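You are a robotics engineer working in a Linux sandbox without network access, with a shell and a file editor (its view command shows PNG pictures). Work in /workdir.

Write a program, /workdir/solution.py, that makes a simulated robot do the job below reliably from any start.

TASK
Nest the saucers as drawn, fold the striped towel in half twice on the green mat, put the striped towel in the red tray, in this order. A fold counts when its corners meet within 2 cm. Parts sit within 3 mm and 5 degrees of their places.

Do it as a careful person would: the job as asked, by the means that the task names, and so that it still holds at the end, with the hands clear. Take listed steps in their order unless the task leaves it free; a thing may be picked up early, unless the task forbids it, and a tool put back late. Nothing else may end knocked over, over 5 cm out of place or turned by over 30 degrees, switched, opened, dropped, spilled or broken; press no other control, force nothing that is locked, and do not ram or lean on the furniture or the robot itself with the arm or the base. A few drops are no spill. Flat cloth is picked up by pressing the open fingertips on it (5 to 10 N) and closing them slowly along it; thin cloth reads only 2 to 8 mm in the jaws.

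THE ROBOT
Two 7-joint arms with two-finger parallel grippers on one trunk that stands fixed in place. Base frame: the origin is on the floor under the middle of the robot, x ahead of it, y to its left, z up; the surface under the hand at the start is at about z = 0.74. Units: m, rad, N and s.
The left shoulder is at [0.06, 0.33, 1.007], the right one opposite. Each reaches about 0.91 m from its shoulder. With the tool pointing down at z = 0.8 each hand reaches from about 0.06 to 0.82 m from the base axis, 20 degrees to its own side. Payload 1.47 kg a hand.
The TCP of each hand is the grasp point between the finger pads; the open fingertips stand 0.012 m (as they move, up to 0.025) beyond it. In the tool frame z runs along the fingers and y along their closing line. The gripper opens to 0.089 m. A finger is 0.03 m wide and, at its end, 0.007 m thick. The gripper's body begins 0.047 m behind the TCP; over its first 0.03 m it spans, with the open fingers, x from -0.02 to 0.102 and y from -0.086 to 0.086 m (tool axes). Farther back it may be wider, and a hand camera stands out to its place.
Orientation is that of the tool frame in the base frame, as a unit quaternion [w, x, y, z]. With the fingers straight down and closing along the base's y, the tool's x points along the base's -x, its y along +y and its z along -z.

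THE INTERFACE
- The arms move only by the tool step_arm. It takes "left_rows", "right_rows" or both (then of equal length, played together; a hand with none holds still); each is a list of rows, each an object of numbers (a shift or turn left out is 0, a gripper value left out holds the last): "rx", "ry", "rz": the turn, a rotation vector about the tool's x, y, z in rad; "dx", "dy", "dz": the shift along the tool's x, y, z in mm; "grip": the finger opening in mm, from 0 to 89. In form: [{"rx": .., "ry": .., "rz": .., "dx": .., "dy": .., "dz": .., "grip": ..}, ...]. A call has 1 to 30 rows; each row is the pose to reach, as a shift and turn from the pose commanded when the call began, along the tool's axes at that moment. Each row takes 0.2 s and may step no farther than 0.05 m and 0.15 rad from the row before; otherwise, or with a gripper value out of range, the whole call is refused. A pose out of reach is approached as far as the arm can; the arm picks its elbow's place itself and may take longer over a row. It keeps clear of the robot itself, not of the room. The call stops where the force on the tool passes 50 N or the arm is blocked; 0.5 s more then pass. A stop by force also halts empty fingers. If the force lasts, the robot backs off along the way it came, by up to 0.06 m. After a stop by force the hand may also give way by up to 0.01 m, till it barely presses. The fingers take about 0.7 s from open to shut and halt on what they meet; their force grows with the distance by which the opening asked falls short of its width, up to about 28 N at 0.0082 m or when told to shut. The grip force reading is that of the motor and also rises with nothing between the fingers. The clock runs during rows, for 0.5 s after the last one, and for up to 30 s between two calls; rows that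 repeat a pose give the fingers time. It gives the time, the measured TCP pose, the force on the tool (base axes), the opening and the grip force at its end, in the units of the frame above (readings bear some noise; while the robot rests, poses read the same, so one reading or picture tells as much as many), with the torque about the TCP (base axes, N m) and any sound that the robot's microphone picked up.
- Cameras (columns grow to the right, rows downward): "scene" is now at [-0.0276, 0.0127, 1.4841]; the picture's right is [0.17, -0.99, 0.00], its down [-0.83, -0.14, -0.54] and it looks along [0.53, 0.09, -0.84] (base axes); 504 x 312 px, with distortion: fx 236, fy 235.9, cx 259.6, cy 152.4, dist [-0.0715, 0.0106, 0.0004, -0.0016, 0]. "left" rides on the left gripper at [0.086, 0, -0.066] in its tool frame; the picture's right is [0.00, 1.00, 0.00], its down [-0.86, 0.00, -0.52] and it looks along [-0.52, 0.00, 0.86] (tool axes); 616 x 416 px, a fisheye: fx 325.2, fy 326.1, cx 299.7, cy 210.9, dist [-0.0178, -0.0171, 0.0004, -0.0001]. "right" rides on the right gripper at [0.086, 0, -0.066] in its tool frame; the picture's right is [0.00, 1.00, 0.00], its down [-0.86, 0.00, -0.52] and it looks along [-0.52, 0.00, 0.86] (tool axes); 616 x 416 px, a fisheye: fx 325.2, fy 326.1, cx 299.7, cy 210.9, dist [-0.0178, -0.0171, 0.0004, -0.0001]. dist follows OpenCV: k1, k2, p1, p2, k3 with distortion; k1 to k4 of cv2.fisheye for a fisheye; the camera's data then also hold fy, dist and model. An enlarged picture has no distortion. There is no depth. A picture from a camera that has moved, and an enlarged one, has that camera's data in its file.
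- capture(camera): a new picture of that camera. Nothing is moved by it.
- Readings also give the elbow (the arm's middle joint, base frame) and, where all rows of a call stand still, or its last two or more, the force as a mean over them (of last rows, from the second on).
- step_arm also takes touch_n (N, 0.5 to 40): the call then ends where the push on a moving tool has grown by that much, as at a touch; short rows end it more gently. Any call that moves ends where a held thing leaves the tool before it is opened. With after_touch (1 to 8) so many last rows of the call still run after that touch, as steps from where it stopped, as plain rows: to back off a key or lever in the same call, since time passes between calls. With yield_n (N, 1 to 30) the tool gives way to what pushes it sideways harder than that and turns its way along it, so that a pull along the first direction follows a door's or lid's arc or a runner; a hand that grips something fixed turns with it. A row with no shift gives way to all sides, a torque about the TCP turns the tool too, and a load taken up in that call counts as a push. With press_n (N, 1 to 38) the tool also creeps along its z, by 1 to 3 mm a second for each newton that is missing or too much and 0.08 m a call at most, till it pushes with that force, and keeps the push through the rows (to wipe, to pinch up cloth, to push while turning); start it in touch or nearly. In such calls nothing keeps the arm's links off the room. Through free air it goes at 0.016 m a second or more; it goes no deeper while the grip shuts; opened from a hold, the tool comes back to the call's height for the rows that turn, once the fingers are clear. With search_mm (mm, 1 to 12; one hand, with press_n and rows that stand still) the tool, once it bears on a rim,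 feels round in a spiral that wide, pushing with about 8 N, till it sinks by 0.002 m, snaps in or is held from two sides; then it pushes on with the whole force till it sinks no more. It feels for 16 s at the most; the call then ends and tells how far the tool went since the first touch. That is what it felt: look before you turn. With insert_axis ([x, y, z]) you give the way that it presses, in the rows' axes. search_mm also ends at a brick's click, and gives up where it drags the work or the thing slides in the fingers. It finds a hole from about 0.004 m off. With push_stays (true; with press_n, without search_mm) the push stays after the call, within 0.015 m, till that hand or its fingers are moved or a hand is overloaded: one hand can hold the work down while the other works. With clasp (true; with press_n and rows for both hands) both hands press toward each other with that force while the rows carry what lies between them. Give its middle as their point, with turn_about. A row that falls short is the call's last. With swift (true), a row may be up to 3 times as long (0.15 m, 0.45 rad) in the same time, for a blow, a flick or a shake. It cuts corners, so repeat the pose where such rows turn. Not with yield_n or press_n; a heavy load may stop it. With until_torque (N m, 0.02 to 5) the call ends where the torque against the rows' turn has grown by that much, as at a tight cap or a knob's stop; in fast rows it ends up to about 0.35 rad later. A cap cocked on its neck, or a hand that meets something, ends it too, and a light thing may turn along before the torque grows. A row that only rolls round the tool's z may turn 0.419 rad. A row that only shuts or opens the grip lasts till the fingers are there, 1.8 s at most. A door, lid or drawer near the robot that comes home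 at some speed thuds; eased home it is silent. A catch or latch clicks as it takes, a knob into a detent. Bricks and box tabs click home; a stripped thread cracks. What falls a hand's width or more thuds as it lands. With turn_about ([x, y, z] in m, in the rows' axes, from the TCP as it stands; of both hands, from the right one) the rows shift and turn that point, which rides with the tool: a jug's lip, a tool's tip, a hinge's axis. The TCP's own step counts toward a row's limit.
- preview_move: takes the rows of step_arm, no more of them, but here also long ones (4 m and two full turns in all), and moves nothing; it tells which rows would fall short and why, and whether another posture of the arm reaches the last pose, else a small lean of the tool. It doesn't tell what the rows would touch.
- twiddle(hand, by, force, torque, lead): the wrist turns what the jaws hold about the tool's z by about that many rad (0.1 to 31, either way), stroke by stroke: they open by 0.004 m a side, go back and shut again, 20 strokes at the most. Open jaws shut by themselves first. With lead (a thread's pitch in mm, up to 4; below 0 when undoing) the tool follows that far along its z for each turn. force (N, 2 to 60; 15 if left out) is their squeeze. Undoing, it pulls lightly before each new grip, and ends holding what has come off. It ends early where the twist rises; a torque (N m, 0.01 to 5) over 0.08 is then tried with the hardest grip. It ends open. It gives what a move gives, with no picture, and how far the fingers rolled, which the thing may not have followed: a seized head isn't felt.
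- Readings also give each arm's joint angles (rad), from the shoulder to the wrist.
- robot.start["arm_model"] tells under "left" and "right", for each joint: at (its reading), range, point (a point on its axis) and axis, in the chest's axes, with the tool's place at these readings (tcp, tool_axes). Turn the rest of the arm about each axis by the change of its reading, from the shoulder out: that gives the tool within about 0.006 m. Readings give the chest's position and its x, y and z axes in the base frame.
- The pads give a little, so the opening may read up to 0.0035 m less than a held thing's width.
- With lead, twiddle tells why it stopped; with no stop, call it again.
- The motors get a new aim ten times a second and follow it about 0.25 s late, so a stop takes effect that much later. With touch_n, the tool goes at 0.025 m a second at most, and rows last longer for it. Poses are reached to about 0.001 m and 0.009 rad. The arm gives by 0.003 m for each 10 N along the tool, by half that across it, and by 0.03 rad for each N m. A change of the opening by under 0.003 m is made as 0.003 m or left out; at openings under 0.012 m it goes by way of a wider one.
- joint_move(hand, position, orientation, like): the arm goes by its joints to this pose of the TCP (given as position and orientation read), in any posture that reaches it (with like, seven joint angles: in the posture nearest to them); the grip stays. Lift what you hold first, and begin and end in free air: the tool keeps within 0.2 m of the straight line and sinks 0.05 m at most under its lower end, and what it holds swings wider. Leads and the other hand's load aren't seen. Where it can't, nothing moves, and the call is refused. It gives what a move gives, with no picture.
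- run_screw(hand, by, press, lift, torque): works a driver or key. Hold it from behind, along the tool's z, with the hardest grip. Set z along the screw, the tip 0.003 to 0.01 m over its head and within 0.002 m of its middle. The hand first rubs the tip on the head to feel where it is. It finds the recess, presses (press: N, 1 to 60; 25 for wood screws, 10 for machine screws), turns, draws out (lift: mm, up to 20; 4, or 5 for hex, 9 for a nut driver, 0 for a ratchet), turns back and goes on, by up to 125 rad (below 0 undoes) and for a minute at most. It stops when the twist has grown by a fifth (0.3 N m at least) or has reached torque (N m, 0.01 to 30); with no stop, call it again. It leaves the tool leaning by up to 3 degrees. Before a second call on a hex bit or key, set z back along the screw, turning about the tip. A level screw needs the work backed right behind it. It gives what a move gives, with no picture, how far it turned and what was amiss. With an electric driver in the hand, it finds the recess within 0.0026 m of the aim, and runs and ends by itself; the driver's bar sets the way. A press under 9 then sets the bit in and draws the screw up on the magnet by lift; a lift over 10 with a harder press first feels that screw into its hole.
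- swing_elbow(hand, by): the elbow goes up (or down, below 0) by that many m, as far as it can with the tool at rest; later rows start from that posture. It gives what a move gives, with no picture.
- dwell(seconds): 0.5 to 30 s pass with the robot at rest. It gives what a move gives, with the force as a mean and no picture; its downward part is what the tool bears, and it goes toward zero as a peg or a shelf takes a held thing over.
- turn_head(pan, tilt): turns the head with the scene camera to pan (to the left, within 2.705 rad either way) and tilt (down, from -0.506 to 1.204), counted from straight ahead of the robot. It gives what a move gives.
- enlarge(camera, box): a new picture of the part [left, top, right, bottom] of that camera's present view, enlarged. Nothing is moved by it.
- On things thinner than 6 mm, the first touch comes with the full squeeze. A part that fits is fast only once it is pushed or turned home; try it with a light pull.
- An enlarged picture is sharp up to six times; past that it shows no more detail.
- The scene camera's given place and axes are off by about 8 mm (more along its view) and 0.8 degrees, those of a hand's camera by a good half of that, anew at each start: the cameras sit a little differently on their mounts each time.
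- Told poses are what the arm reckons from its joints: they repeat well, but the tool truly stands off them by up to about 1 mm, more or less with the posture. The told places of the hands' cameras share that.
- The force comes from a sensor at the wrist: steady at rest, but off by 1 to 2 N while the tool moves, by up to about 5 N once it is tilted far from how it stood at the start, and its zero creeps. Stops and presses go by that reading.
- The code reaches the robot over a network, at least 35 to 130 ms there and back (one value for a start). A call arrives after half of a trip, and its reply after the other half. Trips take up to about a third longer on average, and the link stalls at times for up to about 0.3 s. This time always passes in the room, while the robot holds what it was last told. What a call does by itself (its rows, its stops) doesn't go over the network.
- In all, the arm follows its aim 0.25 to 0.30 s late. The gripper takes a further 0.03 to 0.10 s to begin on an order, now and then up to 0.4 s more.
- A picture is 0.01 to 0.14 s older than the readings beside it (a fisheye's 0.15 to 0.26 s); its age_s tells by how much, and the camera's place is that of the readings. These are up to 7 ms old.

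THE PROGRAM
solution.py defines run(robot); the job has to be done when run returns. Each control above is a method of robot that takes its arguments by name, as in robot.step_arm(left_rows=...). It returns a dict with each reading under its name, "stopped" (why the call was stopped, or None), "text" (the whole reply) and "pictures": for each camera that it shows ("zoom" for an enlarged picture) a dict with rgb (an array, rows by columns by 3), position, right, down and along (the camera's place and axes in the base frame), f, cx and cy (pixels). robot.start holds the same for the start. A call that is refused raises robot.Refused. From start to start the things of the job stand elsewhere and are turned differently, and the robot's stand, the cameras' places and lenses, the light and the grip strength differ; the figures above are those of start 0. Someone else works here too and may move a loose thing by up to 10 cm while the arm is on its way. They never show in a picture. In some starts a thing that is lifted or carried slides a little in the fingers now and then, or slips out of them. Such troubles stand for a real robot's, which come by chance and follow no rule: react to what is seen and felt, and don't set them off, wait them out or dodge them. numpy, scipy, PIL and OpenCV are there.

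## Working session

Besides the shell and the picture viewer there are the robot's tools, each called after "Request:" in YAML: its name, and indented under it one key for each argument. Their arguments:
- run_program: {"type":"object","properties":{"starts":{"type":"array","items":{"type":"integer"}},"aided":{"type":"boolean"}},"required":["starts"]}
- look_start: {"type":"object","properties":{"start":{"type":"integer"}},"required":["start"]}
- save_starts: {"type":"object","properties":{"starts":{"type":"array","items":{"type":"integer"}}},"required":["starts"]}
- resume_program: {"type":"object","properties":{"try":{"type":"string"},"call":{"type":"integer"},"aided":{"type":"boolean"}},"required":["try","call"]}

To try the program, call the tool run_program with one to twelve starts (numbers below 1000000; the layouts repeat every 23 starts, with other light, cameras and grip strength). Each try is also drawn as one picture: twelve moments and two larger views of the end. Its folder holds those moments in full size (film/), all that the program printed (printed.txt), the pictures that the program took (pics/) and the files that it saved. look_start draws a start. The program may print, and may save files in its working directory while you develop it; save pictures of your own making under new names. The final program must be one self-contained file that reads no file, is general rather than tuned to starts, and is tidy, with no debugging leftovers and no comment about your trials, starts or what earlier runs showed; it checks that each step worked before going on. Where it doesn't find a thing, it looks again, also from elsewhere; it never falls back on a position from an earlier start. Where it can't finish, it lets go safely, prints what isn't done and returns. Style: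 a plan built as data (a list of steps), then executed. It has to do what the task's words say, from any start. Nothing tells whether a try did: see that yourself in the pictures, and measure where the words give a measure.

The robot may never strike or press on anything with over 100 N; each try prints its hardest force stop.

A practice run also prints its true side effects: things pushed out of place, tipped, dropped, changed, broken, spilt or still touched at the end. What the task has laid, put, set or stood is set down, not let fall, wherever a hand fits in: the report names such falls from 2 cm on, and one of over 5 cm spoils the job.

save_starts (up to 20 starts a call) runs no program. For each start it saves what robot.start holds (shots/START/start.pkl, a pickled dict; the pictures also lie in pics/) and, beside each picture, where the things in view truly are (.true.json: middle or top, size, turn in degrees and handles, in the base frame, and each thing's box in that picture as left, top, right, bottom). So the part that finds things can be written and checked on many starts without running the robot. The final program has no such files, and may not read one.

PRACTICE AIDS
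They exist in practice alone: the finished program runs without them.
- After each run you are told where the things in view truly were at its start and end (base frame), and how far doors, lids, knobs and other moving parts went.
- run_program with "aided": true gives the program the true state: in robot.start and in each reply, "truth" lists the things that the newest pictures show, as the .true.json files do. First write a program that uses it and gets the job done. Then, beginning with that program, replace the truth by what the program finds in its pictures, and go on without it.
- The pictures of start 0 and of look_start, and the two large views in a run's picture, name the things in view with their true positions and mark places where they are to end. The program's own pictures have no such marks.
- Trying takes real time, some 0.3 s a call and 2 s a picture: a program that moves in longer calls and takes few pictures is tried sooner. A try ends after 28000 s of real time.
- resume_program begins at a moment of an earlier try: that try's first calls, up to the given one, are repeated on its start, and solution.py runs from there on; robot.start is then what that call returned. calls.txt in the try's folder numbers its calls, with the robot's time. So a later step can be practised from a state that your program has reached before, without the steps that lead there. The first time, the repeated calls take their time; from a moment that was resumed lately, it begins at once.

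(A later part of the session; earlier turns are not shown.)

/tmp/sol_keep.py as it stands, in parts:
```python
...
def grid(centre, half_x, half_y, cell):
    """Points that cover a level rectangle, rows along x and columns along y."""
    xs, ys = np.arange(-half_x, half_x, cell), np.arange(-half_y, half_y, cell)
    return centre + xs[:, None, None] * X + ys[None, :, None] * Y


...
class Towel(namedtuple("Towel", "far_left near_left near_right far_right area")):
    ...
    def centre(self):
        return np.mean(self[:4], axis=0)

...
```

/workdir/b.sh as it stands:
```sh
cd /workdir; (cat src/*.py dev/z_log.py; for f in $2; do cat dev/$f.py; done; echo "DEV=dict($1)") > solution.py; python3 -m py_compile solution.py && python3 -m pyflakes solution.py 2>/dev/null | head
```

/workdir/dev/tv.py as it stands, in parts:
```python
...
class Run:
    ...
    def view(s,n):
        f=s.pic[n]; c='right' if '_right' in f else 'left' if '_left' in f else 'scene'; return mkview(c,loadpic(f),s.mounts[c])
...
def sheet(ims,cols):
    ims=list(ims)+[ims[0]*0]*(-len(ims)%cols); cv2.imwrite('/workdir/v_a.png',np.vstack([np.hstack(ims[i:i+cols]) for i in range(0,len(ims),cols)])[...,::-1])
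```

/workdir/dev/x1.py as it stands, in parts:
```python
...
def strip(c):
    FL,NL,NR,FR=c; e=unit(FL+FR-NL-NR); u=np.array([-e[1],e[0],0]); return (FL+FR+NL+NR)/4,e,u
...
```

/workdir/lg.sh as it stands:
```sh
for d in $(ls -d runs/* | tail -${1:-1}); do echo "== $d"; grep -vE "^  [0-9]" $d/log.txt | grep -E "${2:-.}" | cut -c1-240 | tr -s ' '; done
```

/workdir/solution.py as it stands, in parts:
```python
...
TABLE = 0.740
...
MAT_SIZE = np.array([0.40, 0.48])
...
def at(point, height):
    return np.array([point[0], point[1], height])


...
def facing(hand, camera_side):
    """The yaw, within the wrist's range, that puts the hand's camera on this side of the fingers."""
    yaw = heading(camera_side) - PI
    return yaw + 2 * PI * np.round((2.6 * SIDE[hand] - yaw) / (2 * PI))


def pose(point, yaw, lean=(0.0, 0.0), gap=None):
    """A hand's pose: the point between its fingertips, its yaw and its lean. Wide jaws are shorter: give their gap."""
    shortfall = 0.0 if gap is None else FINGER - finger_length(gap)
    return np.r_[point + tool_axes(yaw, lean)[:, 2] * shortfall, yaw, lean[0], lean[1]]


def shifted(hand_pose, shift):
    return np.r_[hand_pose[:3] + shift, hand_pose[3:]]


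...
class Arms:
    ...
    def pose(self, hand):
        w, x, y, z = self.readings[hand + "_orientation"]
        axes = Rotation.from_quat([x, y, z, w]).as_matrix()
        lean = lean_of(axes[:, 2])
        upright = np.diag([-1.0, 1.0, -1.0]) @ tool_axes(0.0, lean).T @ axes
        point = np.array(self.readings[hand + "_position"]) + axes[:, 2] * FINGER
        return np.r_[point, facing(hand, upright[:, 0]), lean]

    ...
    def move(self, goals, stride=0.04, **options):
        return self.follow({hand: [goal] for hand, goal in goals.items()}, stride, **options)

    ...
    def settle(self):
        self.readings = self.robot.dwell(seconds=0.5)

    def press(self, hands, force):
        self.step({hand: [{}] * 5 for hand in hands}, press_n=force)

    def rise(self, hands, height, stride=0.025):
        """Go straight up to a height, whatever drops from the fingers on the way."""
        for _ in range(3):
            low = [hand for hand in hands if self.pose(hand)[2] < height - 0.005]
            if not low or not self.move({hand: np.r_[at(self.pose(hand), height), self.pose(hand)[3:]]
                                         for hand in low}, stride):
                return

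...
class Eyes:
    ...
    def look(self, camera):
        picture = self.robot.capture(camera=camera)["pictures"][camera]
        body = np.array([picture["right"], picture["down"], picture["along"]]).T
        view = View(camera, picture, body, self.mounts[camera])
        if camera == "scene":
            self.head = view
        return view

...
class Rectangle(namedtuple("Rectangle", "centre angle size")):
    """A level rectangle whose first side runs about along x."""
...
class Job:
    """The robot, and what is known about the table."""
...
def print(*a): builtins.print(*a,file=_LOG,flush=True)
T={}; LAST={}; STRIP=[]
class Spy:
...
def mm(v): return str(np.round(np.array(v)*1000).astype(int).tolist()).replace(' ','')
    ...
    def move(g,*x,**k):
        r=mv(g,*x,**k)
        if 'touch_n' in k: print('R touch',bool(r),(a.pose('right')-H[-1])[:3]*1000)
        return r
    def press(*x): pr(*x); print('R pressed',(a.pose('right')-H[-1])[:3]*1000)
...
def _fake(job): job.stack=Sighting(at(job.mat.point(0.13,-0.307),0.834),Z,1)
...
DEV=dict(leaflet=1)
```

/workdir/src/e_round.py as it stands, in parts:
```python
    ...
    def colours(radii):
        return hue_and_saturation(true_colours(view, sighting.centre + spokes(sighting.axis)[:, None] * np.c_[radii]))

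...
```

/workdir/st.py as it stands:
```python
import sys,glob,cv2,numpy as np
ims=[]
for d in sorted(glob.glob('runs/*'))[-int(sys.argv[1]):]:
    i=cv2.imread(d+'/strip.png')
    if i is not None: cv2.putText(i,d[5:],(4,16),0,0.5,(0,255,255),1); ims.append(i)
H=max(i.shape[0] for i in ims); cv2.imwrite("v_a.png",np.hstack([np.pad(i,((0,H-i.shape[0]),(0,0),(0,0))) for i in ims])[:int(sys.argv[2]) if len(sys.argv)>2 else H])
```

```bash
cd /workdir; sh lg.sh 6 "^([a-z]|R pressed|STACK|CRASH|Not|Done|.*#|R touch False|R.*NONE|W|END)"; python3 st.py 6
```

```text
== runs/100_start10
W 174 seen [45,501][-261,393][-239,127][63,147] true [40,515,-61][-259,513,-45][-238,128,2][61,147,4] F374 N388 max489
W 185 seen [124,186][-176,188][-179,-230][125,-231] true [123,187,1][-174,187,1][-176,-235,2][122,-234,4] F421 N422 max517
W 186 seen [125,185][-176,188][-178,-231][125,-231] true [123,187,1][-174,187,1][-176,-235,2][122,-234,4] F421 N422 max517
W 198 seen [125,185][-154,185][-180,-231][124,-231] true [123,187,1][-153,183,2][-177,-233,2][121,-234,4] F421 N417 max516
W 216 seen [122,89][-180,91][-177,-122][124,-121] true [125,-116,1][-174,-114,3][-176,-121,5][120,-120,6] F8 N8 max301
W 217 seen [122,89][-180,91][-177,-122][124,-121] true [125,-116,1][-174,-114,3][-176,-121,5][120,-120,6] F8 N8 max301
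W lifted [(5.3, 3.3), (2.1, 27.7)]
W up [-11,-15,-33][0,-19,-3]
W 233 seen [177,92][9,93][-23,-101][165,-103] true [124,-118,1][-53,-8,5][164,-100,1][101,-131,5] F27 N236 max236
fold the towel again: the second fold does not lie right
Not done: fold the towel again; put the towel in the tray
STACK [0,0] ['[0,-1,11]0', '[0,0,25]0', '[0,0,38]0', '[0,0,52]0', '[0,-1,65]0', '[0,-1,82]0']
END max 236 [0,0,0][-177,110,4][40,18,0][-23,-13,4] outline [-196,-286,10][-207,-499,16][-36,-475,1][-53,-290,31]
== runs/100_start16
W 173 seen [27,416][-242,393][-261,147][21,143] true [31,509,-61][-262,519,-67][-246,150,-44][19,144,4] F371 N370 max474
W 184 seen [90,246][-211,218][-179,-188][124,-176] true [85,246,1][-211,217,1][-176,-185,2][122,-175,4] F423 N404 max514
W 185 seen [90,245][-211,218][-179,-188][124,-176] true [85,246,1][-211,217,1][-176,-185,2][122,-175,4] F423 N404 max514
W 197 seen [90,246][-187,217][-179,-190][124,-176] true [85,246,1][-185,213,1][-176,-187,2][122,-175,4] F423 N400 max506
W 215 seen [123,204][-181,203][-171,-12][124,-4] true [122,-4,1][-176,5,5][-169,-9,3][116,-3,7] F9 N16 max298
W 216 seen [123,204][-181,203][-171,-12][124,-4] true [122,-4,1][-176,5,5][-169,-9,3][116,-3,7] F9 N16 max298
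W lifted [(2.3, 27.5), (2.3, 27.7)]
W up [-2,-5,11][-1,-16,13]
W 232 seen [140,200][-7,199][-18,-15][132,-1] true [120,-3,1][117,12,6][129,4,1][115,-3,4] F6 N15 max16
W 233 seen [140,200][-8,198][-19,-14][133,0] true [120,-3,1][117,12,6][129,4,1][115,-3,4] F6 N15 max16
Done.
STACK [0,1] ['[0,0,11]0', '[0,0,25]0', '[0,0,38]0', '[0,1,52]0', '[0,0,65]0', '[0,-1,82]0']
END max 23 [0,0,0][22,5,5][17,-11,0][3,4,3] outline [-102,59,11][-78,-77,5][127,-42,14][100,88,23]
== runs/100_start2
nest the blue part: the blue part is not in the fingers
R 44 blue NONE
W 193 seen [24,501][-262,407][-219,144][80,195] true [16,514,-105][-276,526,-58][-216,147,2][79,196,4] F342 N388 max489
W 204 seen [-9,232][-262,126][-169,-232][122,-169] true [-9,235,1][-245,135,-57][-157,-253,2][122,-167,4] F423 N402 max510
spread the towel on the mat: the towel does not lie open on the mat
W 206 seen [-9,232][-261,126][-169,-232][122,-169] true [-9,235,1][-245,135,-57][-157,-253,2][122,-167,4] F423 N402 max510
W 216 seen [31,190][-262,115][-169,-232][128,-221] true [32,192,1][-254,120,-12][-163,-253,2][127,-220,4] F423 N384 max511
spread the towel on the mat: the towel does not lie open on the mat
W 219 seen [31,190][-262,115][-169,-232][128,-221] true [32,192,1][-254,120,-12][-163,-253,2][127,-220,4] F423 N384 max511
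W 229 seen [38,183][-256,116][-170,-232][127,-230] true [39,185,1][-252,119,-5][-163,-253,2][125,-229,3] F423 N383 max513
spread the towel on the mat: the towel does not lie open on the mat
Not done: spread the towel on the mat; crease the towel's corner; fold the towel once; fold the towel again; put the towel in the tray
STACK [0,1] ['[-1,0,11]0', '[-2,-1,25]0', '[-1,0,38]0', '[-2,0,52]0', '[-1,0,65]0', '[-2,-1,82]0']
END max 513 [0,0,0][-291,-66,-6][-202,-438,1][86,-414,2] outline [-451,-256,-5][-362,-628,2][-74,-604,3][-160,-190,1]
== runs/100_start20
R 115 orange NONE
nest the orange part: the orange part does not sit in its place
R 120 orange NONE
R 123 orange NONE
R 126 orange NONE
R 129 orange NONE
nest the orange part: the orange part is not between the fingers
W 204 seen [25,444][-256,340][-136,38][141,157] true [-10,535,-19][-251,430,-50][-135,38,2][139,157,4] F407 N412 max513
W 214 seen [12,228][-262,152][-192,-232][107,-184] true [11,227,1][-250,154,-42][-183,-255,2][106,-184,4] F422 N417 max520
W 215 seen [12,228][-262,152][-192,-232][107,-184] true [11,227,1][-250,154,-42][-183,-255,2][106,-184,4] F422 N417 max520
W 227 seen [7,228][-262,147][-193,-232][108,-183] true [5,228,1][-248,150,-46][-183,-255,2][106,-183,4] F423 N413 max518
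 # 238 left hand out of reach, approached as far as the arm can: row 2 (row 2: the arm would meet the other arm; short by 0.005 m and 0.0 rad)
 # 238 right hand out of reach, approached as far as the arm can: row 2 (row 2: the arm would meet the other arm; short by 0.012 m and 0.0 rad)
fold the towel once: the left hand does not get to [0.4 0.1 0.8]
 # 239 left hand out of reach, approached as far as the arm can: row 1 (row 1: the arm would meet the other arm; short by 0.012 m and 0.0 rad)
Not done: fold the towel once; fold the towel again; put the towel in the tray
STACK [-1,-1] ['[0,0,11]0', '[0,0,25]0', '[0,1,38]0', '[0,1,52]0', '[-1,1,65]0', '[-1,0,82]0']
END max 303 [0,0,0][-299,-22,0][-302,-26,2][-7,-5,5] outline [-401,-290,11][-386,-499,3][-84,-473,1][-108,-279,7]
== runs/100_start24
W 186 seen [106,502][-245,394][-224,114][80,107] true [95,505,-5][-203,517,-28][-221,114,2][79,108,4] F397 N405 max503
W 196 seen [152,192][-130,184][-128,-231][176,-231] true [151,191,1][-127,184,1][-124,-238,2][173,-230,4] F422 N422 max511
W 197 seen [152,192][-130,184][-128,-231][177,-230] true [151,191,1][-127,184,1][-124,-238,2][173,-230,4] F422 N422 max511
W 209 seen [152,191][-110,184][-129,-231][176,-231] true [151,191,1][-107,183,2][-126,-235,2][173,-230,4] F422 N418 max508
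W 226 seen [174,85][-130,88][-124,-125][173,-120] true [173,-119,1][-125,-113,4][-121,-123,1][159,-125,5] F16 N11 max298
W 227 seen [174,85][-130,88][-124,-125][173,-120] true [173,-119,1][-125,-113,4][-121,-123,1][159,-125,5] F16 N11 max298
W lifted [(2.4, 28.4), (2.4, 27.6)]
W up [-2,-7,13][-2,-19,14]
W 243 seen [197,88][38,86][31,-130][179,-119] true [169,-119,1][166,-109,5][177,-116,3][156,-125,4] F15 N13 max23
W 244 seen [198,87][37,86][31,-129][181,-118] true [169,-119,1][166,-109,5][177,-116,3][156,-125,4] F15 N13 max23
Done.
STACK [-1,1] ['[0,-1,11]0', '[0,0,25]0', '[-1,1,38]0', '[0,0,52]0', '[-1,0,65]0', '[-1,-1,82]0']
END max 26 [0,0,0][19,2,5][17,-13,1][2,8,3] outline [-99,62,14][-62,-89,6][128,-57,15][109,86,18]
== runs/100_start7
W 160 seen [58,423][-244,344][-226,146][76,163] true [53,512,-79][-246,510,-63][-227,148,2][72,165,4] F357 N368 max474
W 171 seen [122,212][-178,213][-181,-209][122,-209] true [119,215,1][-179,213,1][-178,-209,2][120,-206,4] F421 N422 max518
W 172 seen [122,212][-178,213][-181,-210][122,-209] true [119,215,1][-179,213,1][-178,-209,2][120,-206,4] F421 N422 max518
W 184 seen [122,212][-153,211][-182,-207][121,-209] true [119,214,1][-154,209,1][-180,-206,2][120,-206,4] F420 N416 max516
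W 202 seen [120,137][-184,137][-189,-61][136,-73] true [136,-70,1][-163,-82,5][-188,-60,3][109,-70,6] F27 N33 max324
W 203 seen [120,137][-184,137][-189,-61][136,-73] true [136,-70,1][-163,-82,5][-188,-60,3][109,-70,6] F27 N33 max324
fold the towel again: the towel is not in the fingers
Not done: fold the towel again; put the towel in the tray
STACK [1,3] ['[-1,0,11]0', '[0,0,25]0', '[0,1,38]0', '[0,1,52]0', '[0,0,65]0', '[0,0,82]0']
END max 330 [0,0,0][-298,-12,6][-330,18,0][-32,0,5] outline [-391,-228,6][-407,-416,1][-77,-434,1][-102,-226,8]
```

View /workdir/v_a.png

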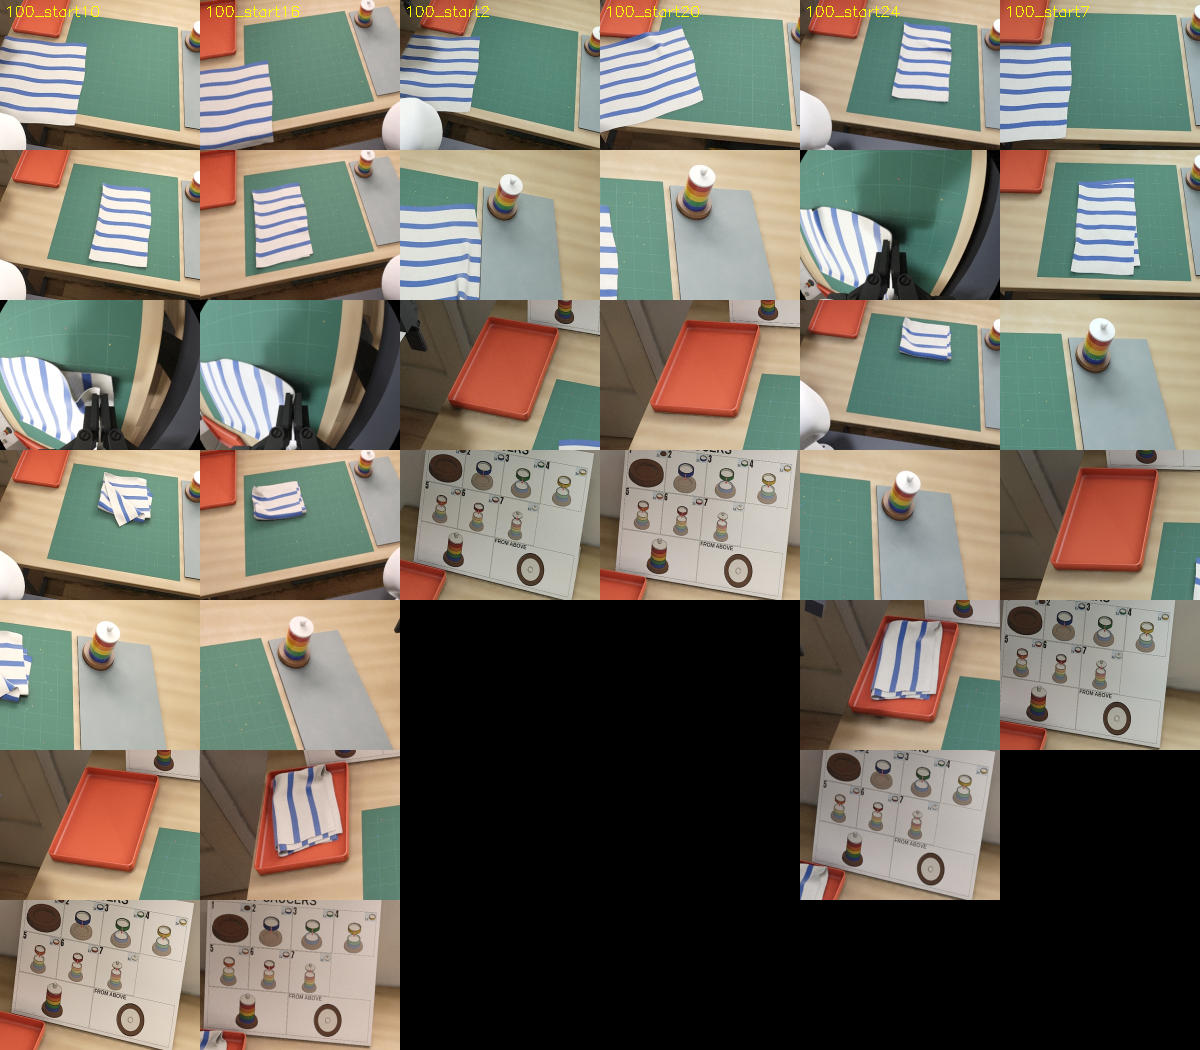

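```bash
cd /workdir; ls -lt dev | awk '{print $5,$8,$9}' | tr '\n' ';'; echo; for d in $(ls -d runs/0[0-8]* | awk -F_ '!s[$1]++' | sed -n '1~4p'); do echo "$d: $(grep -E '^def ' $d/solution.py | sed 's/def //; s/(.*//' | tail -14 | tr '\n' ' ')"; done | cut -c1-190
```

```text
  ;1807 01:12 t_cand.py;1121 01:04 p1.py;1392 00:52 t_bias.py;5954 00:22 z_log.py;1915 00:17 tv.py;12108 23:23 x1.py;2738 23:23 s1.py;5662 23:15 e48.py;3003 23:06 e47.py;2256 22:56 e44.py;2255 22:51 e46.py;1314 22:48 e45.py;2264 22:29 e43.py;4261 22:23 e42.py;3099 22:17 e41.py;3676 22:12 e40.py;4674 22:05 e39.py;5003 22:01 e38.py;1784 21:45 e37.py;1780 21:40 e36.py;1466 21:31 e35.py;4245 21:23 e34.py;4078 21:14 e33.py;1381 21:10 e32.py;1025 21:03 e31.py;3884 20:57 e30.py;385 20:56 sh1.py;1134 20:53 e28.py;1614 20:50 e27.py;1124 20:48 e26.py;884 20:45 e25.py;1196 20:41 e24.py;1274 20:39 e23.py;1431 20:20 e22.py;814 20:17 e21.py;698 20:05 e20.py;915 20:00 e19.py;906 19:56 e18.py;1013 19:52 cam.py;1082 19:44 e17.py;712 19:29 e16.py;1288 19:02 e15.py;1575 18:56 e14.py;873 18:53 e13.py;447 18:49 e12.py;7729 18:49 x0.py;687 18:49 lay.py;1247 18:42 e11.py;1036 18:39 e8.py;1176 18:34 e10.py;986 18:27 e9.py;1066 18:20 e7.py;676 18:17 e6.py;387 18:16 e5.py;807 18:14 e4.py;1222 18:09 e3.py;1739 18:06 e2.py;1345 18:03 e1.py;
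runs/003_start0: Rq down run 
runs/007_start9: Rq down tip unit yaw_for pinch clear look print arcpath run 
runs/011_start9: Rq down tip unit yaw_for pinch clear look print arcpath pinch2 gaps midfold run 
runs/015_start9: tip unit yaw_for pinch clear look print arcpath pinch2 gaps midfold spread quiet run 
runs/019_start6: down tip unit ang at yaw_cam mat look rise park setdown slide close run 
runs/023_start6: mat look rise park setdown slide close frame reflat pinch lay strip reflat2 run 
runs/027_start6: look rise park setdown slide close frame reflat pinch lay strip reflat2 stretch2 run 
runs/031_start6: park setdown slide close frame reflat pinch lay strip reflat2 stretch2 rel lay2 run 
runs/035_start6: slide close frame reflat pinch lay strip reflat2 stretch2 rel lay2 plough poly run 
runs/039_start6: slide close frame reflat pinch lay strip reflat2 stretch2 rel lay2 plough poly run 
runs/043_start6: pinch lay strip reflat2 stretch2 rel lay2 plough poly plough2 rel2 run reach main 
runs/047_start18: lay strip reflat2 stretch2 rel lay2 plough poly plough2 rel2 run reach flip2 main 
runs/051_start18: lay strip reflat2 stretch2 rel lay2 plough poly plough2 rel2 run reach fpose main 
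runs/055_start6: lay strip reflat2 stretch2 rel lay2 plough poly plough2 rel2 run reach flip2 main 
runs/059_start6: stretch2 rel lay2 plough poly plough2 rel2 run reach fpose onmat fold1 fold2 main 
runs/063_start18: reflat2 stretch2 rel lay2 plough poly plough2 rel2 run reach finger attip fold2 main 
runs/067_start6: lay strip reflat2 stretch2 rel lay2 plough poly plough2 rel2 run reach carry main 
runs/071_start6: lay strip reflat2 stretch2 rel lay2 plough poly plough2 rel2 run reach carry main 
runs/075_start6: lay strip reflat2 stretch2 rel lay2 plough poly plough2 rel2 run reach carry main 
runs/079_start6: lay strip reflat2 stretch2 rel lay2 plough poly plough2 rel2 run reach carry main 
runs/083_start0: lay2 plough poly plough2 rel2 run reach cxm onmat crease fold1 fold2 carry main 
runs/087_start0: towing_path stow let_go run print tname mm wrap _fr _tw _cal snap dev_plan run 
```

```bash
cd /workdir; cat dev/e9.py dev/e12.py | cut -c1-170 | head -60; grep -n "^def " dev/x1.py | tr '\n' ' '; grep -A14 "^def reflat2\|^def stretch2" dev/x1.py | cut -c1-170
```

```text
def run(robot):
    x=X(robot)
    c=look(x,'f1')
    x.go(right=([0.4,-0.4,0.95],down(-np.pi/2)))
    for g,F,ins,n in TESTS:
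        FL,NL,NR,FR=c
        e=unit(FL+FR-NL-NR); u=np.array([-e[1],e[0],0])
        m=c.mean(0)
        G={'right':(m+ins*u,down(yaw_for('right',e,-0.5*np.pi)))}
        pinch2(x,G,g=g,n=n,zc=0.746,force=F)
        x.cap('right')
        p=x.pose('right')[0]
        x.go(right=(p+[0,0,0.03],None),step=0.01)
        d=quiet(x); x.cap('right')
        print('NOTE',g,F,ins,n,'op',x.st['right_opening'],'bottom',np.round(1000*((c[0]-c[1])@e-(d[0]-d[1])@e)),'top',np.round(1000*((c[3]-c[2])@e-(d[3]-d[2])@e)))
        x.go(right=(p,None),step=0.01)
        x.call('open',right_rows=[{'grip':float(k)} for k in np.linspace(15,85,8)],press_n=6)
        x.go(right=(p+[0,0,0.06],None),step=0.02)
        c=quiet(x); print('NOTE   after: len',np.round(1000*(c[0]-c[1])@e),np.round(1000*(c[3]-c[2])@e),'gaps',np.round(1000*(c[0]-c[3])),np.round(1000*(c[1]-c[2])))
def run(robot):
    x=X(robot)
    x.go(left=(x.pose('left')[0]*[1,1,0]+[0,0,1.05],None),right=(x.pose('right')[0]*[1,1,0]+[0,0,1.05],None))
    park(x); x.upd(robot.turn_head(pan=0.1,tilt=0.95)); x.cap('scene')
    c=quiet(x); m=mat(x); rel(x,c,'start')
    FL,NL,NR,FR=c
    e=unit(FR-NR); u=np.array([-e[1],e[0],0])
    p=FR-e*0.15+u*0.03
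    slide(x,'right',p,ang(e)-np.pi/2,m+[0,-0.18,0],-np.pi/2)
    park(x); c=quiet(x); rel(x,c,'dragged')
5:def print(*a): builtins.print(*a,file=_LOG,flush=True) 7:def Rq(q): return Rot.from_quat([q[1],q[2],q[3],q[0]]).as_matrix() 8:def down(yaw=0,lean=(0,0)): 10:def tip(g): return float(np.interp(g,[0,6,15,30,45,60,75,89],[.0242,.0249,.0253,.0249,.0235,.0211,.0172,.0122])) 11:def unit(v): 13:def ang(v): return np.arctan2(v[1],v[0]) 14:def at(p,z): return np.array([p[0],p[1],z]) 15:def yaw_cam(h,d): 64:def mat(x): return np.array(x.T['green mat']['top']) 65:def look(x,tag=None): 71:def rise(x,hands,dz=0.08,**k): x.go({h:(x.pos(h)+UP*dz,) for h in hands},**{'step':0.025,**k}) 72:def park(x,yl=None,yr=None): 74:def setdown(x,G,g,F,z=0.742,keep=False): 81:def slide(x,G,E,g=89,F=6,step=0.02): 85:def close(x,hands,g,F,dg=3.1): 88:def frame(c,axis): 92:def reflat(x,axis,k0=1): 99:def pinch(x,G,g=44,F=6,z=0.742,dg=3.1): 104:def lay(x,G,d,half,end,run,lean=0.0,zl=0.770,drag=0.0,tag='',pics=False,og=25): 121:def strip(c): 123:def reflat2(x,w=0.205,F=6): 129:def stretch2(x,ins=0.045,F=6): 134:def rel(x,tag): 137:def lay2(x,G,P,d,half,end,touch=0.02,drag=0.06,run=1.1,lean=0.4,lean0=0.0,zl=0.770,step=0.008,tag='',hang=False): 149:def plough(x,G,e,g=46,F=6,dg=3.1,z=0.742,hold=1.0): 158:def poly(x,pose,K,step=0.015,tag='lay'): 164:def plough2(x,G,e,g=72,F=7,dg=3.1,t2=3.0,tmax=0.13,stages=1,ff=0,snap=None,pleat=0,lift=True): 190:def rel2(x,tag,ref=0): 193:def run(robot): 197:def reach(h,tipp,yaw,lean,g=0,out=None): def reflat2(x,w=0.205,F=6):
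    for k,extra in ((1,0.025),(-1,0)):
        c=look(x); o,e,u=strip(c); E=(c[0]+c[3])/2 if k>0 else (c[1]+c[2])/2
        goal=(mat(x)-E)@e*k+0.15+extra
        G={'left':(E-e*k*0.035+u*(w-0.03),yaw_cam('left',u)),'right':(E-e*k*0.035+u*0.03,yaw_cam('right',-u))}
        slide(x,G,{h:(p+e*k*max(goal,0.01),y) for h,(p,y) in G.items()},g=30,step=0.015,F=F)
def stretch2(x,ins=0.045,F=6):
    c=look(x); o,e,u=strip(c); A=(c[0]+c[3])/2; B=(c[1]+c[2])/2
    miss=0.30-min(np.linalg.norm(c[0]-c[1]),np.linalg.norm(c[2]-c[3])); sh=(mat(x)-o)@e
    G={'left':(A-e*0.05+u*ins,yaw_cam('left',u)),'right':(B+e*0.05+u*ins,yaw_cam('right',-u))}
    slide(x,G,{h:(p+e*(sh+k*(miss/2+0.004)),y) for k,(h,(p,y)) in zip((1,-1),G.items())},g=10,step=0.005,F=F)
def rel(x,tag):
    c=look(x); d=np.linalg.norm(c[:,None]-c[None],axis=2)*1000; r=np.round((c-c[2])*1000).astype(int)
    print('NOTE',tag,'FL',r[0].tolist(),'NL',r[1].tolist(),'FR',r[3].tolist(),'z',round((c[2,2]-0.74)*1000),'max',round(d.max())); return c
def lay2(x,G,P,d,half,end,touch=0.02,drag=0.06,run=1.1,lean=0.4,lean0=0.0,zl=0.770,step=0.008,tag='',hang=False):
    top=0.741+half+0.013; R=(top-touch-zl)*run
    def pose(s,z,a=0): return {h:(at(P[h]+d*s,z),G[h][1],-d[:2]*a+(np.array(G[h][2][:2]) if len(G[h])>2 else 0)) for h in G}
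    s0=end-R-drag-touch-0.012
    x.go(pose((x.pos('left')-P['left'])@d*0.5+s0*0.5,top+0.012),step=0.015,tag='lift')
    x.go(pose(s0,top+0.012,lean0),step=0.015,tag='lift')
    if hang: rel(x,tag+' hang')
```

```bash
cd /workdir; python3 - <<'E'
exec(open('dev/tv.py').read())
ims=[]
for d,ns in (('100_start7',(184,202)),('100_start24',(209,226)),('100_start16',(197,215))):
    R=Run('runs/'+d)
    for n in ns:
        v=R.view(n); P=grid(np.array([0.45,R.mat.centre[1]+0.0,0.742]),0.2,0.27,0.001)[::-1,::-1]
        im=v.colours(P).astype(np.uint8); ims.append(im[:,::1])
ims=[cv2.resize(i,None,fx=0.78,fy=0.78,interpolation=cv2.INTER_AREA) for i in ims]
sheet(ims[0::2]+ims[1::2],3)
E
awk '/STEP.*fold the towel once/,/STEP.*again/' runs/100_start7/log.txt | grep -E "^  [0-9]" | sed -n '7,22p' | cut -c1-110; awk '/STEP.*again/,/Not done/' runs/100_start7/log.txt | grep -E "^  [0-9]" | sed -n '7,14p' | cut -c1-150
```

```text
  186 t257.1 left [0.3281, -0.0035, 0.7955] F [-0.2, -0.2, 0.0] op 0.0437 0.0 j [0.628, -2.129] 
  186 t257.1 right [0.5721, 0.0001, 0.7968] F [0.5, -0.1, -0.6] op 0.0437 0.1 j [0.377, 0.784] 
  188 t258.4 left [0.3283, -0.004, 0.7686] F [-0.1, -0.1, 0.2] op 0.0437 0.1 j [0.574, -2.051] 
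  188 t258.4 right [0.5722, 0.0001, 0.7681] F [0.7, 0.1, -0.6] op 0.0437 0.0 j [0.349, 0.808] 
  189 t260.0 left [0.3285, -0.0041, 0.7649] F [-1.1, 0.9, 5.2] op 0.0437 0.1 j [0.567, -2.042] 
  189 t260.0 right [0.5727, 0.0005, 0.7654] F [-1.1, -0.8, 6.9] op 0.0441 1.1 j [0.347, 0.81] 
  190 t269.2 left [0.3287, -0.0053, 0.7659] F [-0.2, 0.2, 5.9] op 0.0032 2.5 j [0.569, -2.044] 
  190 t269.2 right [0.5734, 0.001, 0.7667] F [-0.2, -0.5, 5.5] op 0.0028 5.2 j [0.347, 0.806] 
  191 t271.0 left [0.3284, -0.0037, 0.8071] F [0.0, -0.2, -0.3] op 0.0024 24.8 j [0.651, -2.152] 
  191 t271.0 right [0.5722, 0.0003, 0.8054] F [0.5, -0.1, -0.5] op 0.0028 4.9 j [0.365, 0.787] 
  192 t275.2 left [0.3208, -0.0902, 0.9861] F [4.0, -0.4, -0.2] op 0.0024 24.6 j [0.752, -2.068] 
  192 t275.2 right [0.5732, -0.09, 0.986] F [-3.3, -0.2, -0.8] op 0.0028 4.6 j [0.387, 0.52] 
  193 t281.7 left [0.3226, 0.1259, 0.7711] F [4.5, -0.2, -0.2] op 0.0024 24.9 j [1.459, -2.122] 
  193 t281.7 right [0.5711, 0.1278, 0.7708] F [-4.6, -0.3, 0.5] op 0.0028 4.7 j [0.164, 1.084] 
  194 t283.9 left [0.3239, 0.1256, 0.7718] F [-0.2, -0.1, -0.2] op 0.0252 0.1 j [1.457, -2.122] 
  194 t283.9 right [0.5708, 0.1279, 0.7726] F [1.0, -0.9, 1.4] op 0.0248 0.1 j [0.164, 1.082] 
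  208 t309.6 left [0.296, 0.1078, 0.7656] F [-0.1, -0.3, -0.1] op 0.0451 0.1 j [1.068, 2.276] 
  208 t309.6 right [0.286, -0.0396, 0.7651] F [0.3, -0.7, 1.6] op 0.0448 0.0 j [1.031, 2.93] 
  209 t311.8 left [0.3055, 0.1069, 0.7665] F [-1.0, 1.4, 7.4] op 0.0175 0.8 j [1.086, 2.334] stopped in row 9 (left hand): the force on the tool passe
  209 t311.8 right [0.2951, -0.0396, 0.7669] F [0.6, -0.5, 1.3] op 0.0171 0.6 j [0.995, 2.955] stopped in row 9 (left hand): the force on the tool pas
  210 t313.4 left [0.3046, 0.1071, 0.809] F [0.2, -0.2, -0.4] op 0.0024 24.5 j [0.939, 2.033] 
  210 t313.4 right [0.2954, -0.0404, 0.8088] F [0.7, 0.0, -0.4] op 0.0 20.5 j [1.239, 2.449] 
  211 t315.7 left [0.3048, 0.1063, 0.7755] F [0.3, -0.1, 0.4] op 0.0024 24.5 j [1.082, 2.211] stopped in row 5 (left hand): the force on the tool chan
  212 t316.9 left [0.3048, 0.1063, 0.7755] F [0.1, -0.1, -0.1] op 0.0224 0.1 j [1.082, 2.211] 
```

View /workdir/v_a.png

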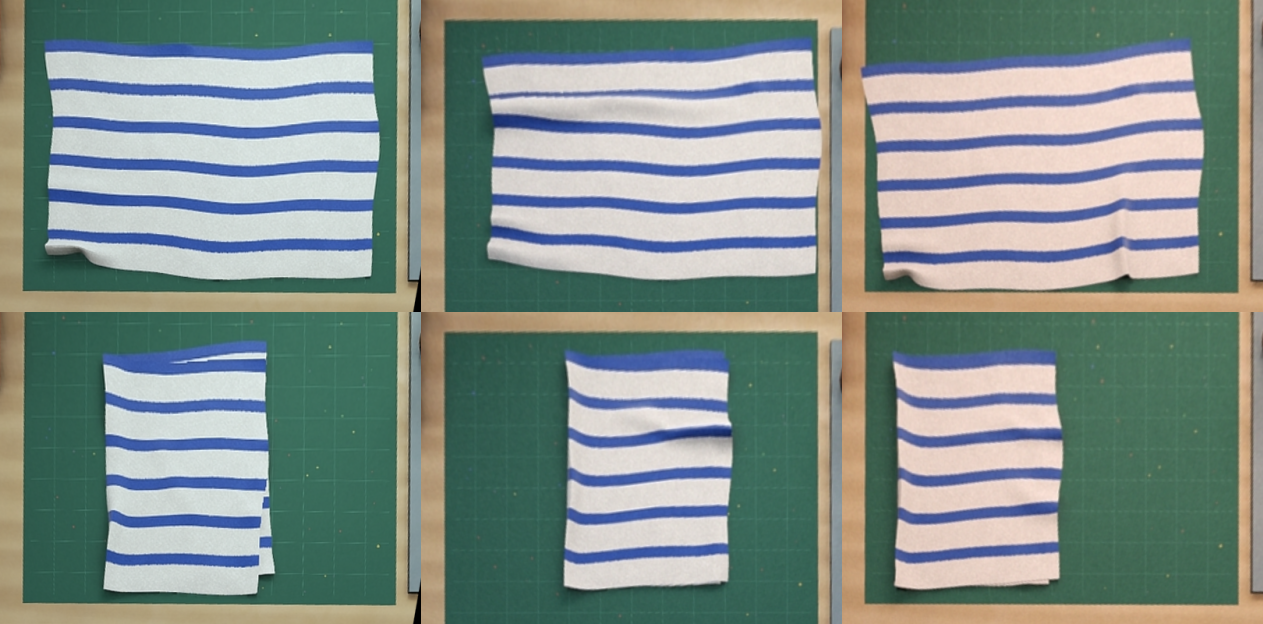

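```bash
cd /workdir; cat > dev/rs.py <<'E'
import sys
exec(open('/workdir/dev/tv.py').read())
R=Run('runs/'+sys.argv[1])
print(f"mat={np.round(R.mat.centre,4).tolist()},ang={R.mat.angle:.4f},mounts={ {k:np.round(v,5).tolist() for k,v in R.mounts.items()} }")
E
cat > dev/r0.py <<'E'
def resumed(robot):
    spy=Spy(robot); job=Job(spy); LAST['job']=job
    job.mat=Rectangle(np.array(DEV['mat']),DEV['ang'],MAT_SIZE); job.eyes.mounts={k:np.array(v) for k,v in DEV['mounts'].items()}
    _fake(job); job.arms.settle(); job.eyes.look('scene'); return job
def corners(job,tag=None):
    job.eyes.robot.capture(camera='scene'); c=np.array(T['striped towel']['own_corners'])
    if tag: print('W',tag,'FR-FL',mm(c[3]-c[0]),'NR-NL',mm(c[2]-c[1]),'FL',mm(c[0]-job.mat.centre),'NL',mm(c[1]-job.mat.centre))
    return c
def run(robot):
    try: main(resumed(robot))
    except Exception: print('CRASH',[l.strip() for l in traceback.format_exc().splitlines() if "solution.py" in l][-3:],traceback.format_exc().splitlines()[-1])
    if STRIP: cv2.imwrite('strip.png',np.vstack([cv2.resize(i.astype(np.uint8),(300,225),interpolation=cv2.INTER_AREA) for i in STRIP])[...,::-1])
E
cat > dev/p1.py <<'E'
def main(job):
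    a=job.arms; c=corners(job,'start')
    for F,gap,d in ((1,0,X),(2,0,X),(4,0,X),(1,30,-X),(2,30,-X),(4,30,-X),(1,0,Y),(2,0,Y),(2,0,-Y),(4,30,-Y)):
        p=at(c[2]+X*0.03+Y*0.03,TABLE+0.007); yaw=facing('right',-Y)
        a.move({'right':pose(p+Z*0.03,yaw)},grip=gap); a.move({'right':pose(p,yaw)},0.01); a.press(['right'],F); z=a.pose('right')[2]; f=a.readings['right_ft_force']
        a.move({'right':shifted(a.pose('right'),d*0.012)},0.003,press_n=F); z2=a.pose('right')[2]
        a.rise(['right'],TABLE+0.04); n=corners(job); print('W',F,gap,d,'z %.1f %.1f'%((z-TABLE)*1000,(z2-TABLE)*1000),f,'moved',[mm(q) for q in n-c]); c=n
E
sh b.sh "$(python3 dev/rs.py 100_start10)" "r0 p1"
```

```text
(no output)
```

Request:
resume_program:
  try: "100_start10"
  call: 216
  aided: true

```text
start 10: the program ran to its end; ended at 393 s after 63 calls; force stops 0; side effects: none; picture: runs/101_start10/film.png
truly, at the start (base frame, m): blue mixing saucer middle [0.332, -0.37, 0.755], turned 56.0 degrees; green mixing saucer middle [0.51, -0.216, 0.755], turned 124.0 degrees; yellow mixing saucer middle [0.381, -0.18, 0.75], turned 96.0 degrees; orange mixing saucer middle [0.573, -0.393, 0.755], turned -177.0 degrees; red mixing saucer middle [0.47, -0.346, 0.755], turned -69.0 degrees; saucer lid middle [0.286, -0.281, 0.76], turned 21.0 degrees; striped towel middle [0.374, 0.39, 0.737], its own corners [[0.516, 0.565, 0.679], [0.217, 0.563, 0.695], [0.238, 0.178, 0.742], [0.537, 0.197, 0.744]], 93% lying open; green mat top [0.475, 0.05, 0.74], turned -90.0 degrees; linen tray top [0.675, 0.425, 0.744], turned -90.0 degrees; red tray middle [0.675, 0.425, 0.752], turned -90.0 degrees; saucer board middle [0.475, -0.305, 0.743], turned -90.0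 degrees; saucer stand middle [0.605, -0.257, 0.753], turned -90.0 degrees
truly, at the end (base frame, m): blue mixing saucer middle [0.605, -0.258, 0.764], turned 152.0 degrees; green mixing saucer middle [0.605, -0.257, 0.778], turned 101.0 degrees; yellow mixing saucer middle [0.605, -0.257, 0.791], turned 96.0 degrees; orange mixing saucer middle [0.605, -0.257, 0.805], turned -74.0 degrees; red mixing saucer middle [0.605, -0.258, 0.818], turned -75.0 degrees; saucer lid middle [0.605, -0.258, 0.835], turned 20.0 degrees; striped towel middle [0.428, 0.021, 0.742], its own corners [[0.586, -0.074, 0.741], [0.287, -0.081, 0.742], [0.282, -0.087, 0.744], [0.58, -0.079, 0.746]], 53% lying open; green mat top [0.475, 0.05, 0.74], turned -90.0 degrees; linen tray top [0.675, 0.425, 0.744], turned -90.0 degrees; saucer board middle [0.475, -0.305, 0.743], turned -90.0 degrees; saucer stand middle [0.605, -0.257, 0.753], turned -90.0 degrees; red tray middle [0.675, 0.425, 0.752], turned -90.0 degrees
```

```bash
cd /workdir; sh lg.sh 1
```

```text
== runs/101_start10
W start FR-FL [-5,-4,5] NR-NL [-2,-7,2] FL [125,-116,1] NL [-174,-114,3]
W 1 0 [1. 0. 0.] z 6.5 4.3 [-0.1, 0.6, 0.0] moved ['[0,0,0]', '[1,-1,0]', '[1,0,0]', '[0,0,0]']
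W 2 0 [1. 0. 0.] z 3.8 3.5 [0.4, 0.6, 1.1] moved ['[0,0,0]', '[4,-1,1]', '[4,-1,1]', '[0,0,0]']
W 4 0 [1. 0. 0.] z 2.9 3.0 [-0.9, -0.8, 4.4] moved ['[0,0,0]', '[4,-1,-1]', '[3,-1,0]', '[0,0,0]']
W 1 30 [-1. -0. -0.] z 6.4 4.3 [0.1, 0.5, 0.5] moved ['[0,0,0]', '[-2,0,0]', '[-5,0,-1]', '[0,0,0]']
W 2 30 [-1. -0. -0.] z 4.1 4.1 [-0.4, 0.1, 2.0] moved ['[-5,-2,0]', '[-11,0,-1]', '[-11,0,-1]', '[-6,-4,0]']
W 4 30 [-1. -0. -0.] z 3.7 3.7 [-1.1, -0.8, 4.6] moved ['[-11,-6,0]', '[-12,0,0]', '[-12,1,1]', '[-12,-5,0]']
W 1 0 [0. 1. 0.] z 5.4 4.4 [-0.2, 0.2, 0.8] moved ['[0,0,0]', '[0,0,0]', '[0,0,0]', '[0,0,0]']
W 2 0 [0. 1. 0.] z 3.6 3.0 [-0.2, -0.1, 0.9] moved ['[-2,-1,0]', '[0,7,0]', '[-1,7,0]', '[-2,-1,0]']
W 2 0 [-0. -1. -0.] z 3.5 3.2 [-0.4, -0.2, 1.2] moved ['[1,1,0]', '[0,-11,0]', '[1,-11,0]', '[2,0,0]']
W 4 30 [-0. -1. -0.] z 3.6 3.8 [-1.6, -1.6, 6.1] moved ['[2,0,0]', '[1,-10,0]', '[2,-11,-1]', '[2,1,0]']
```

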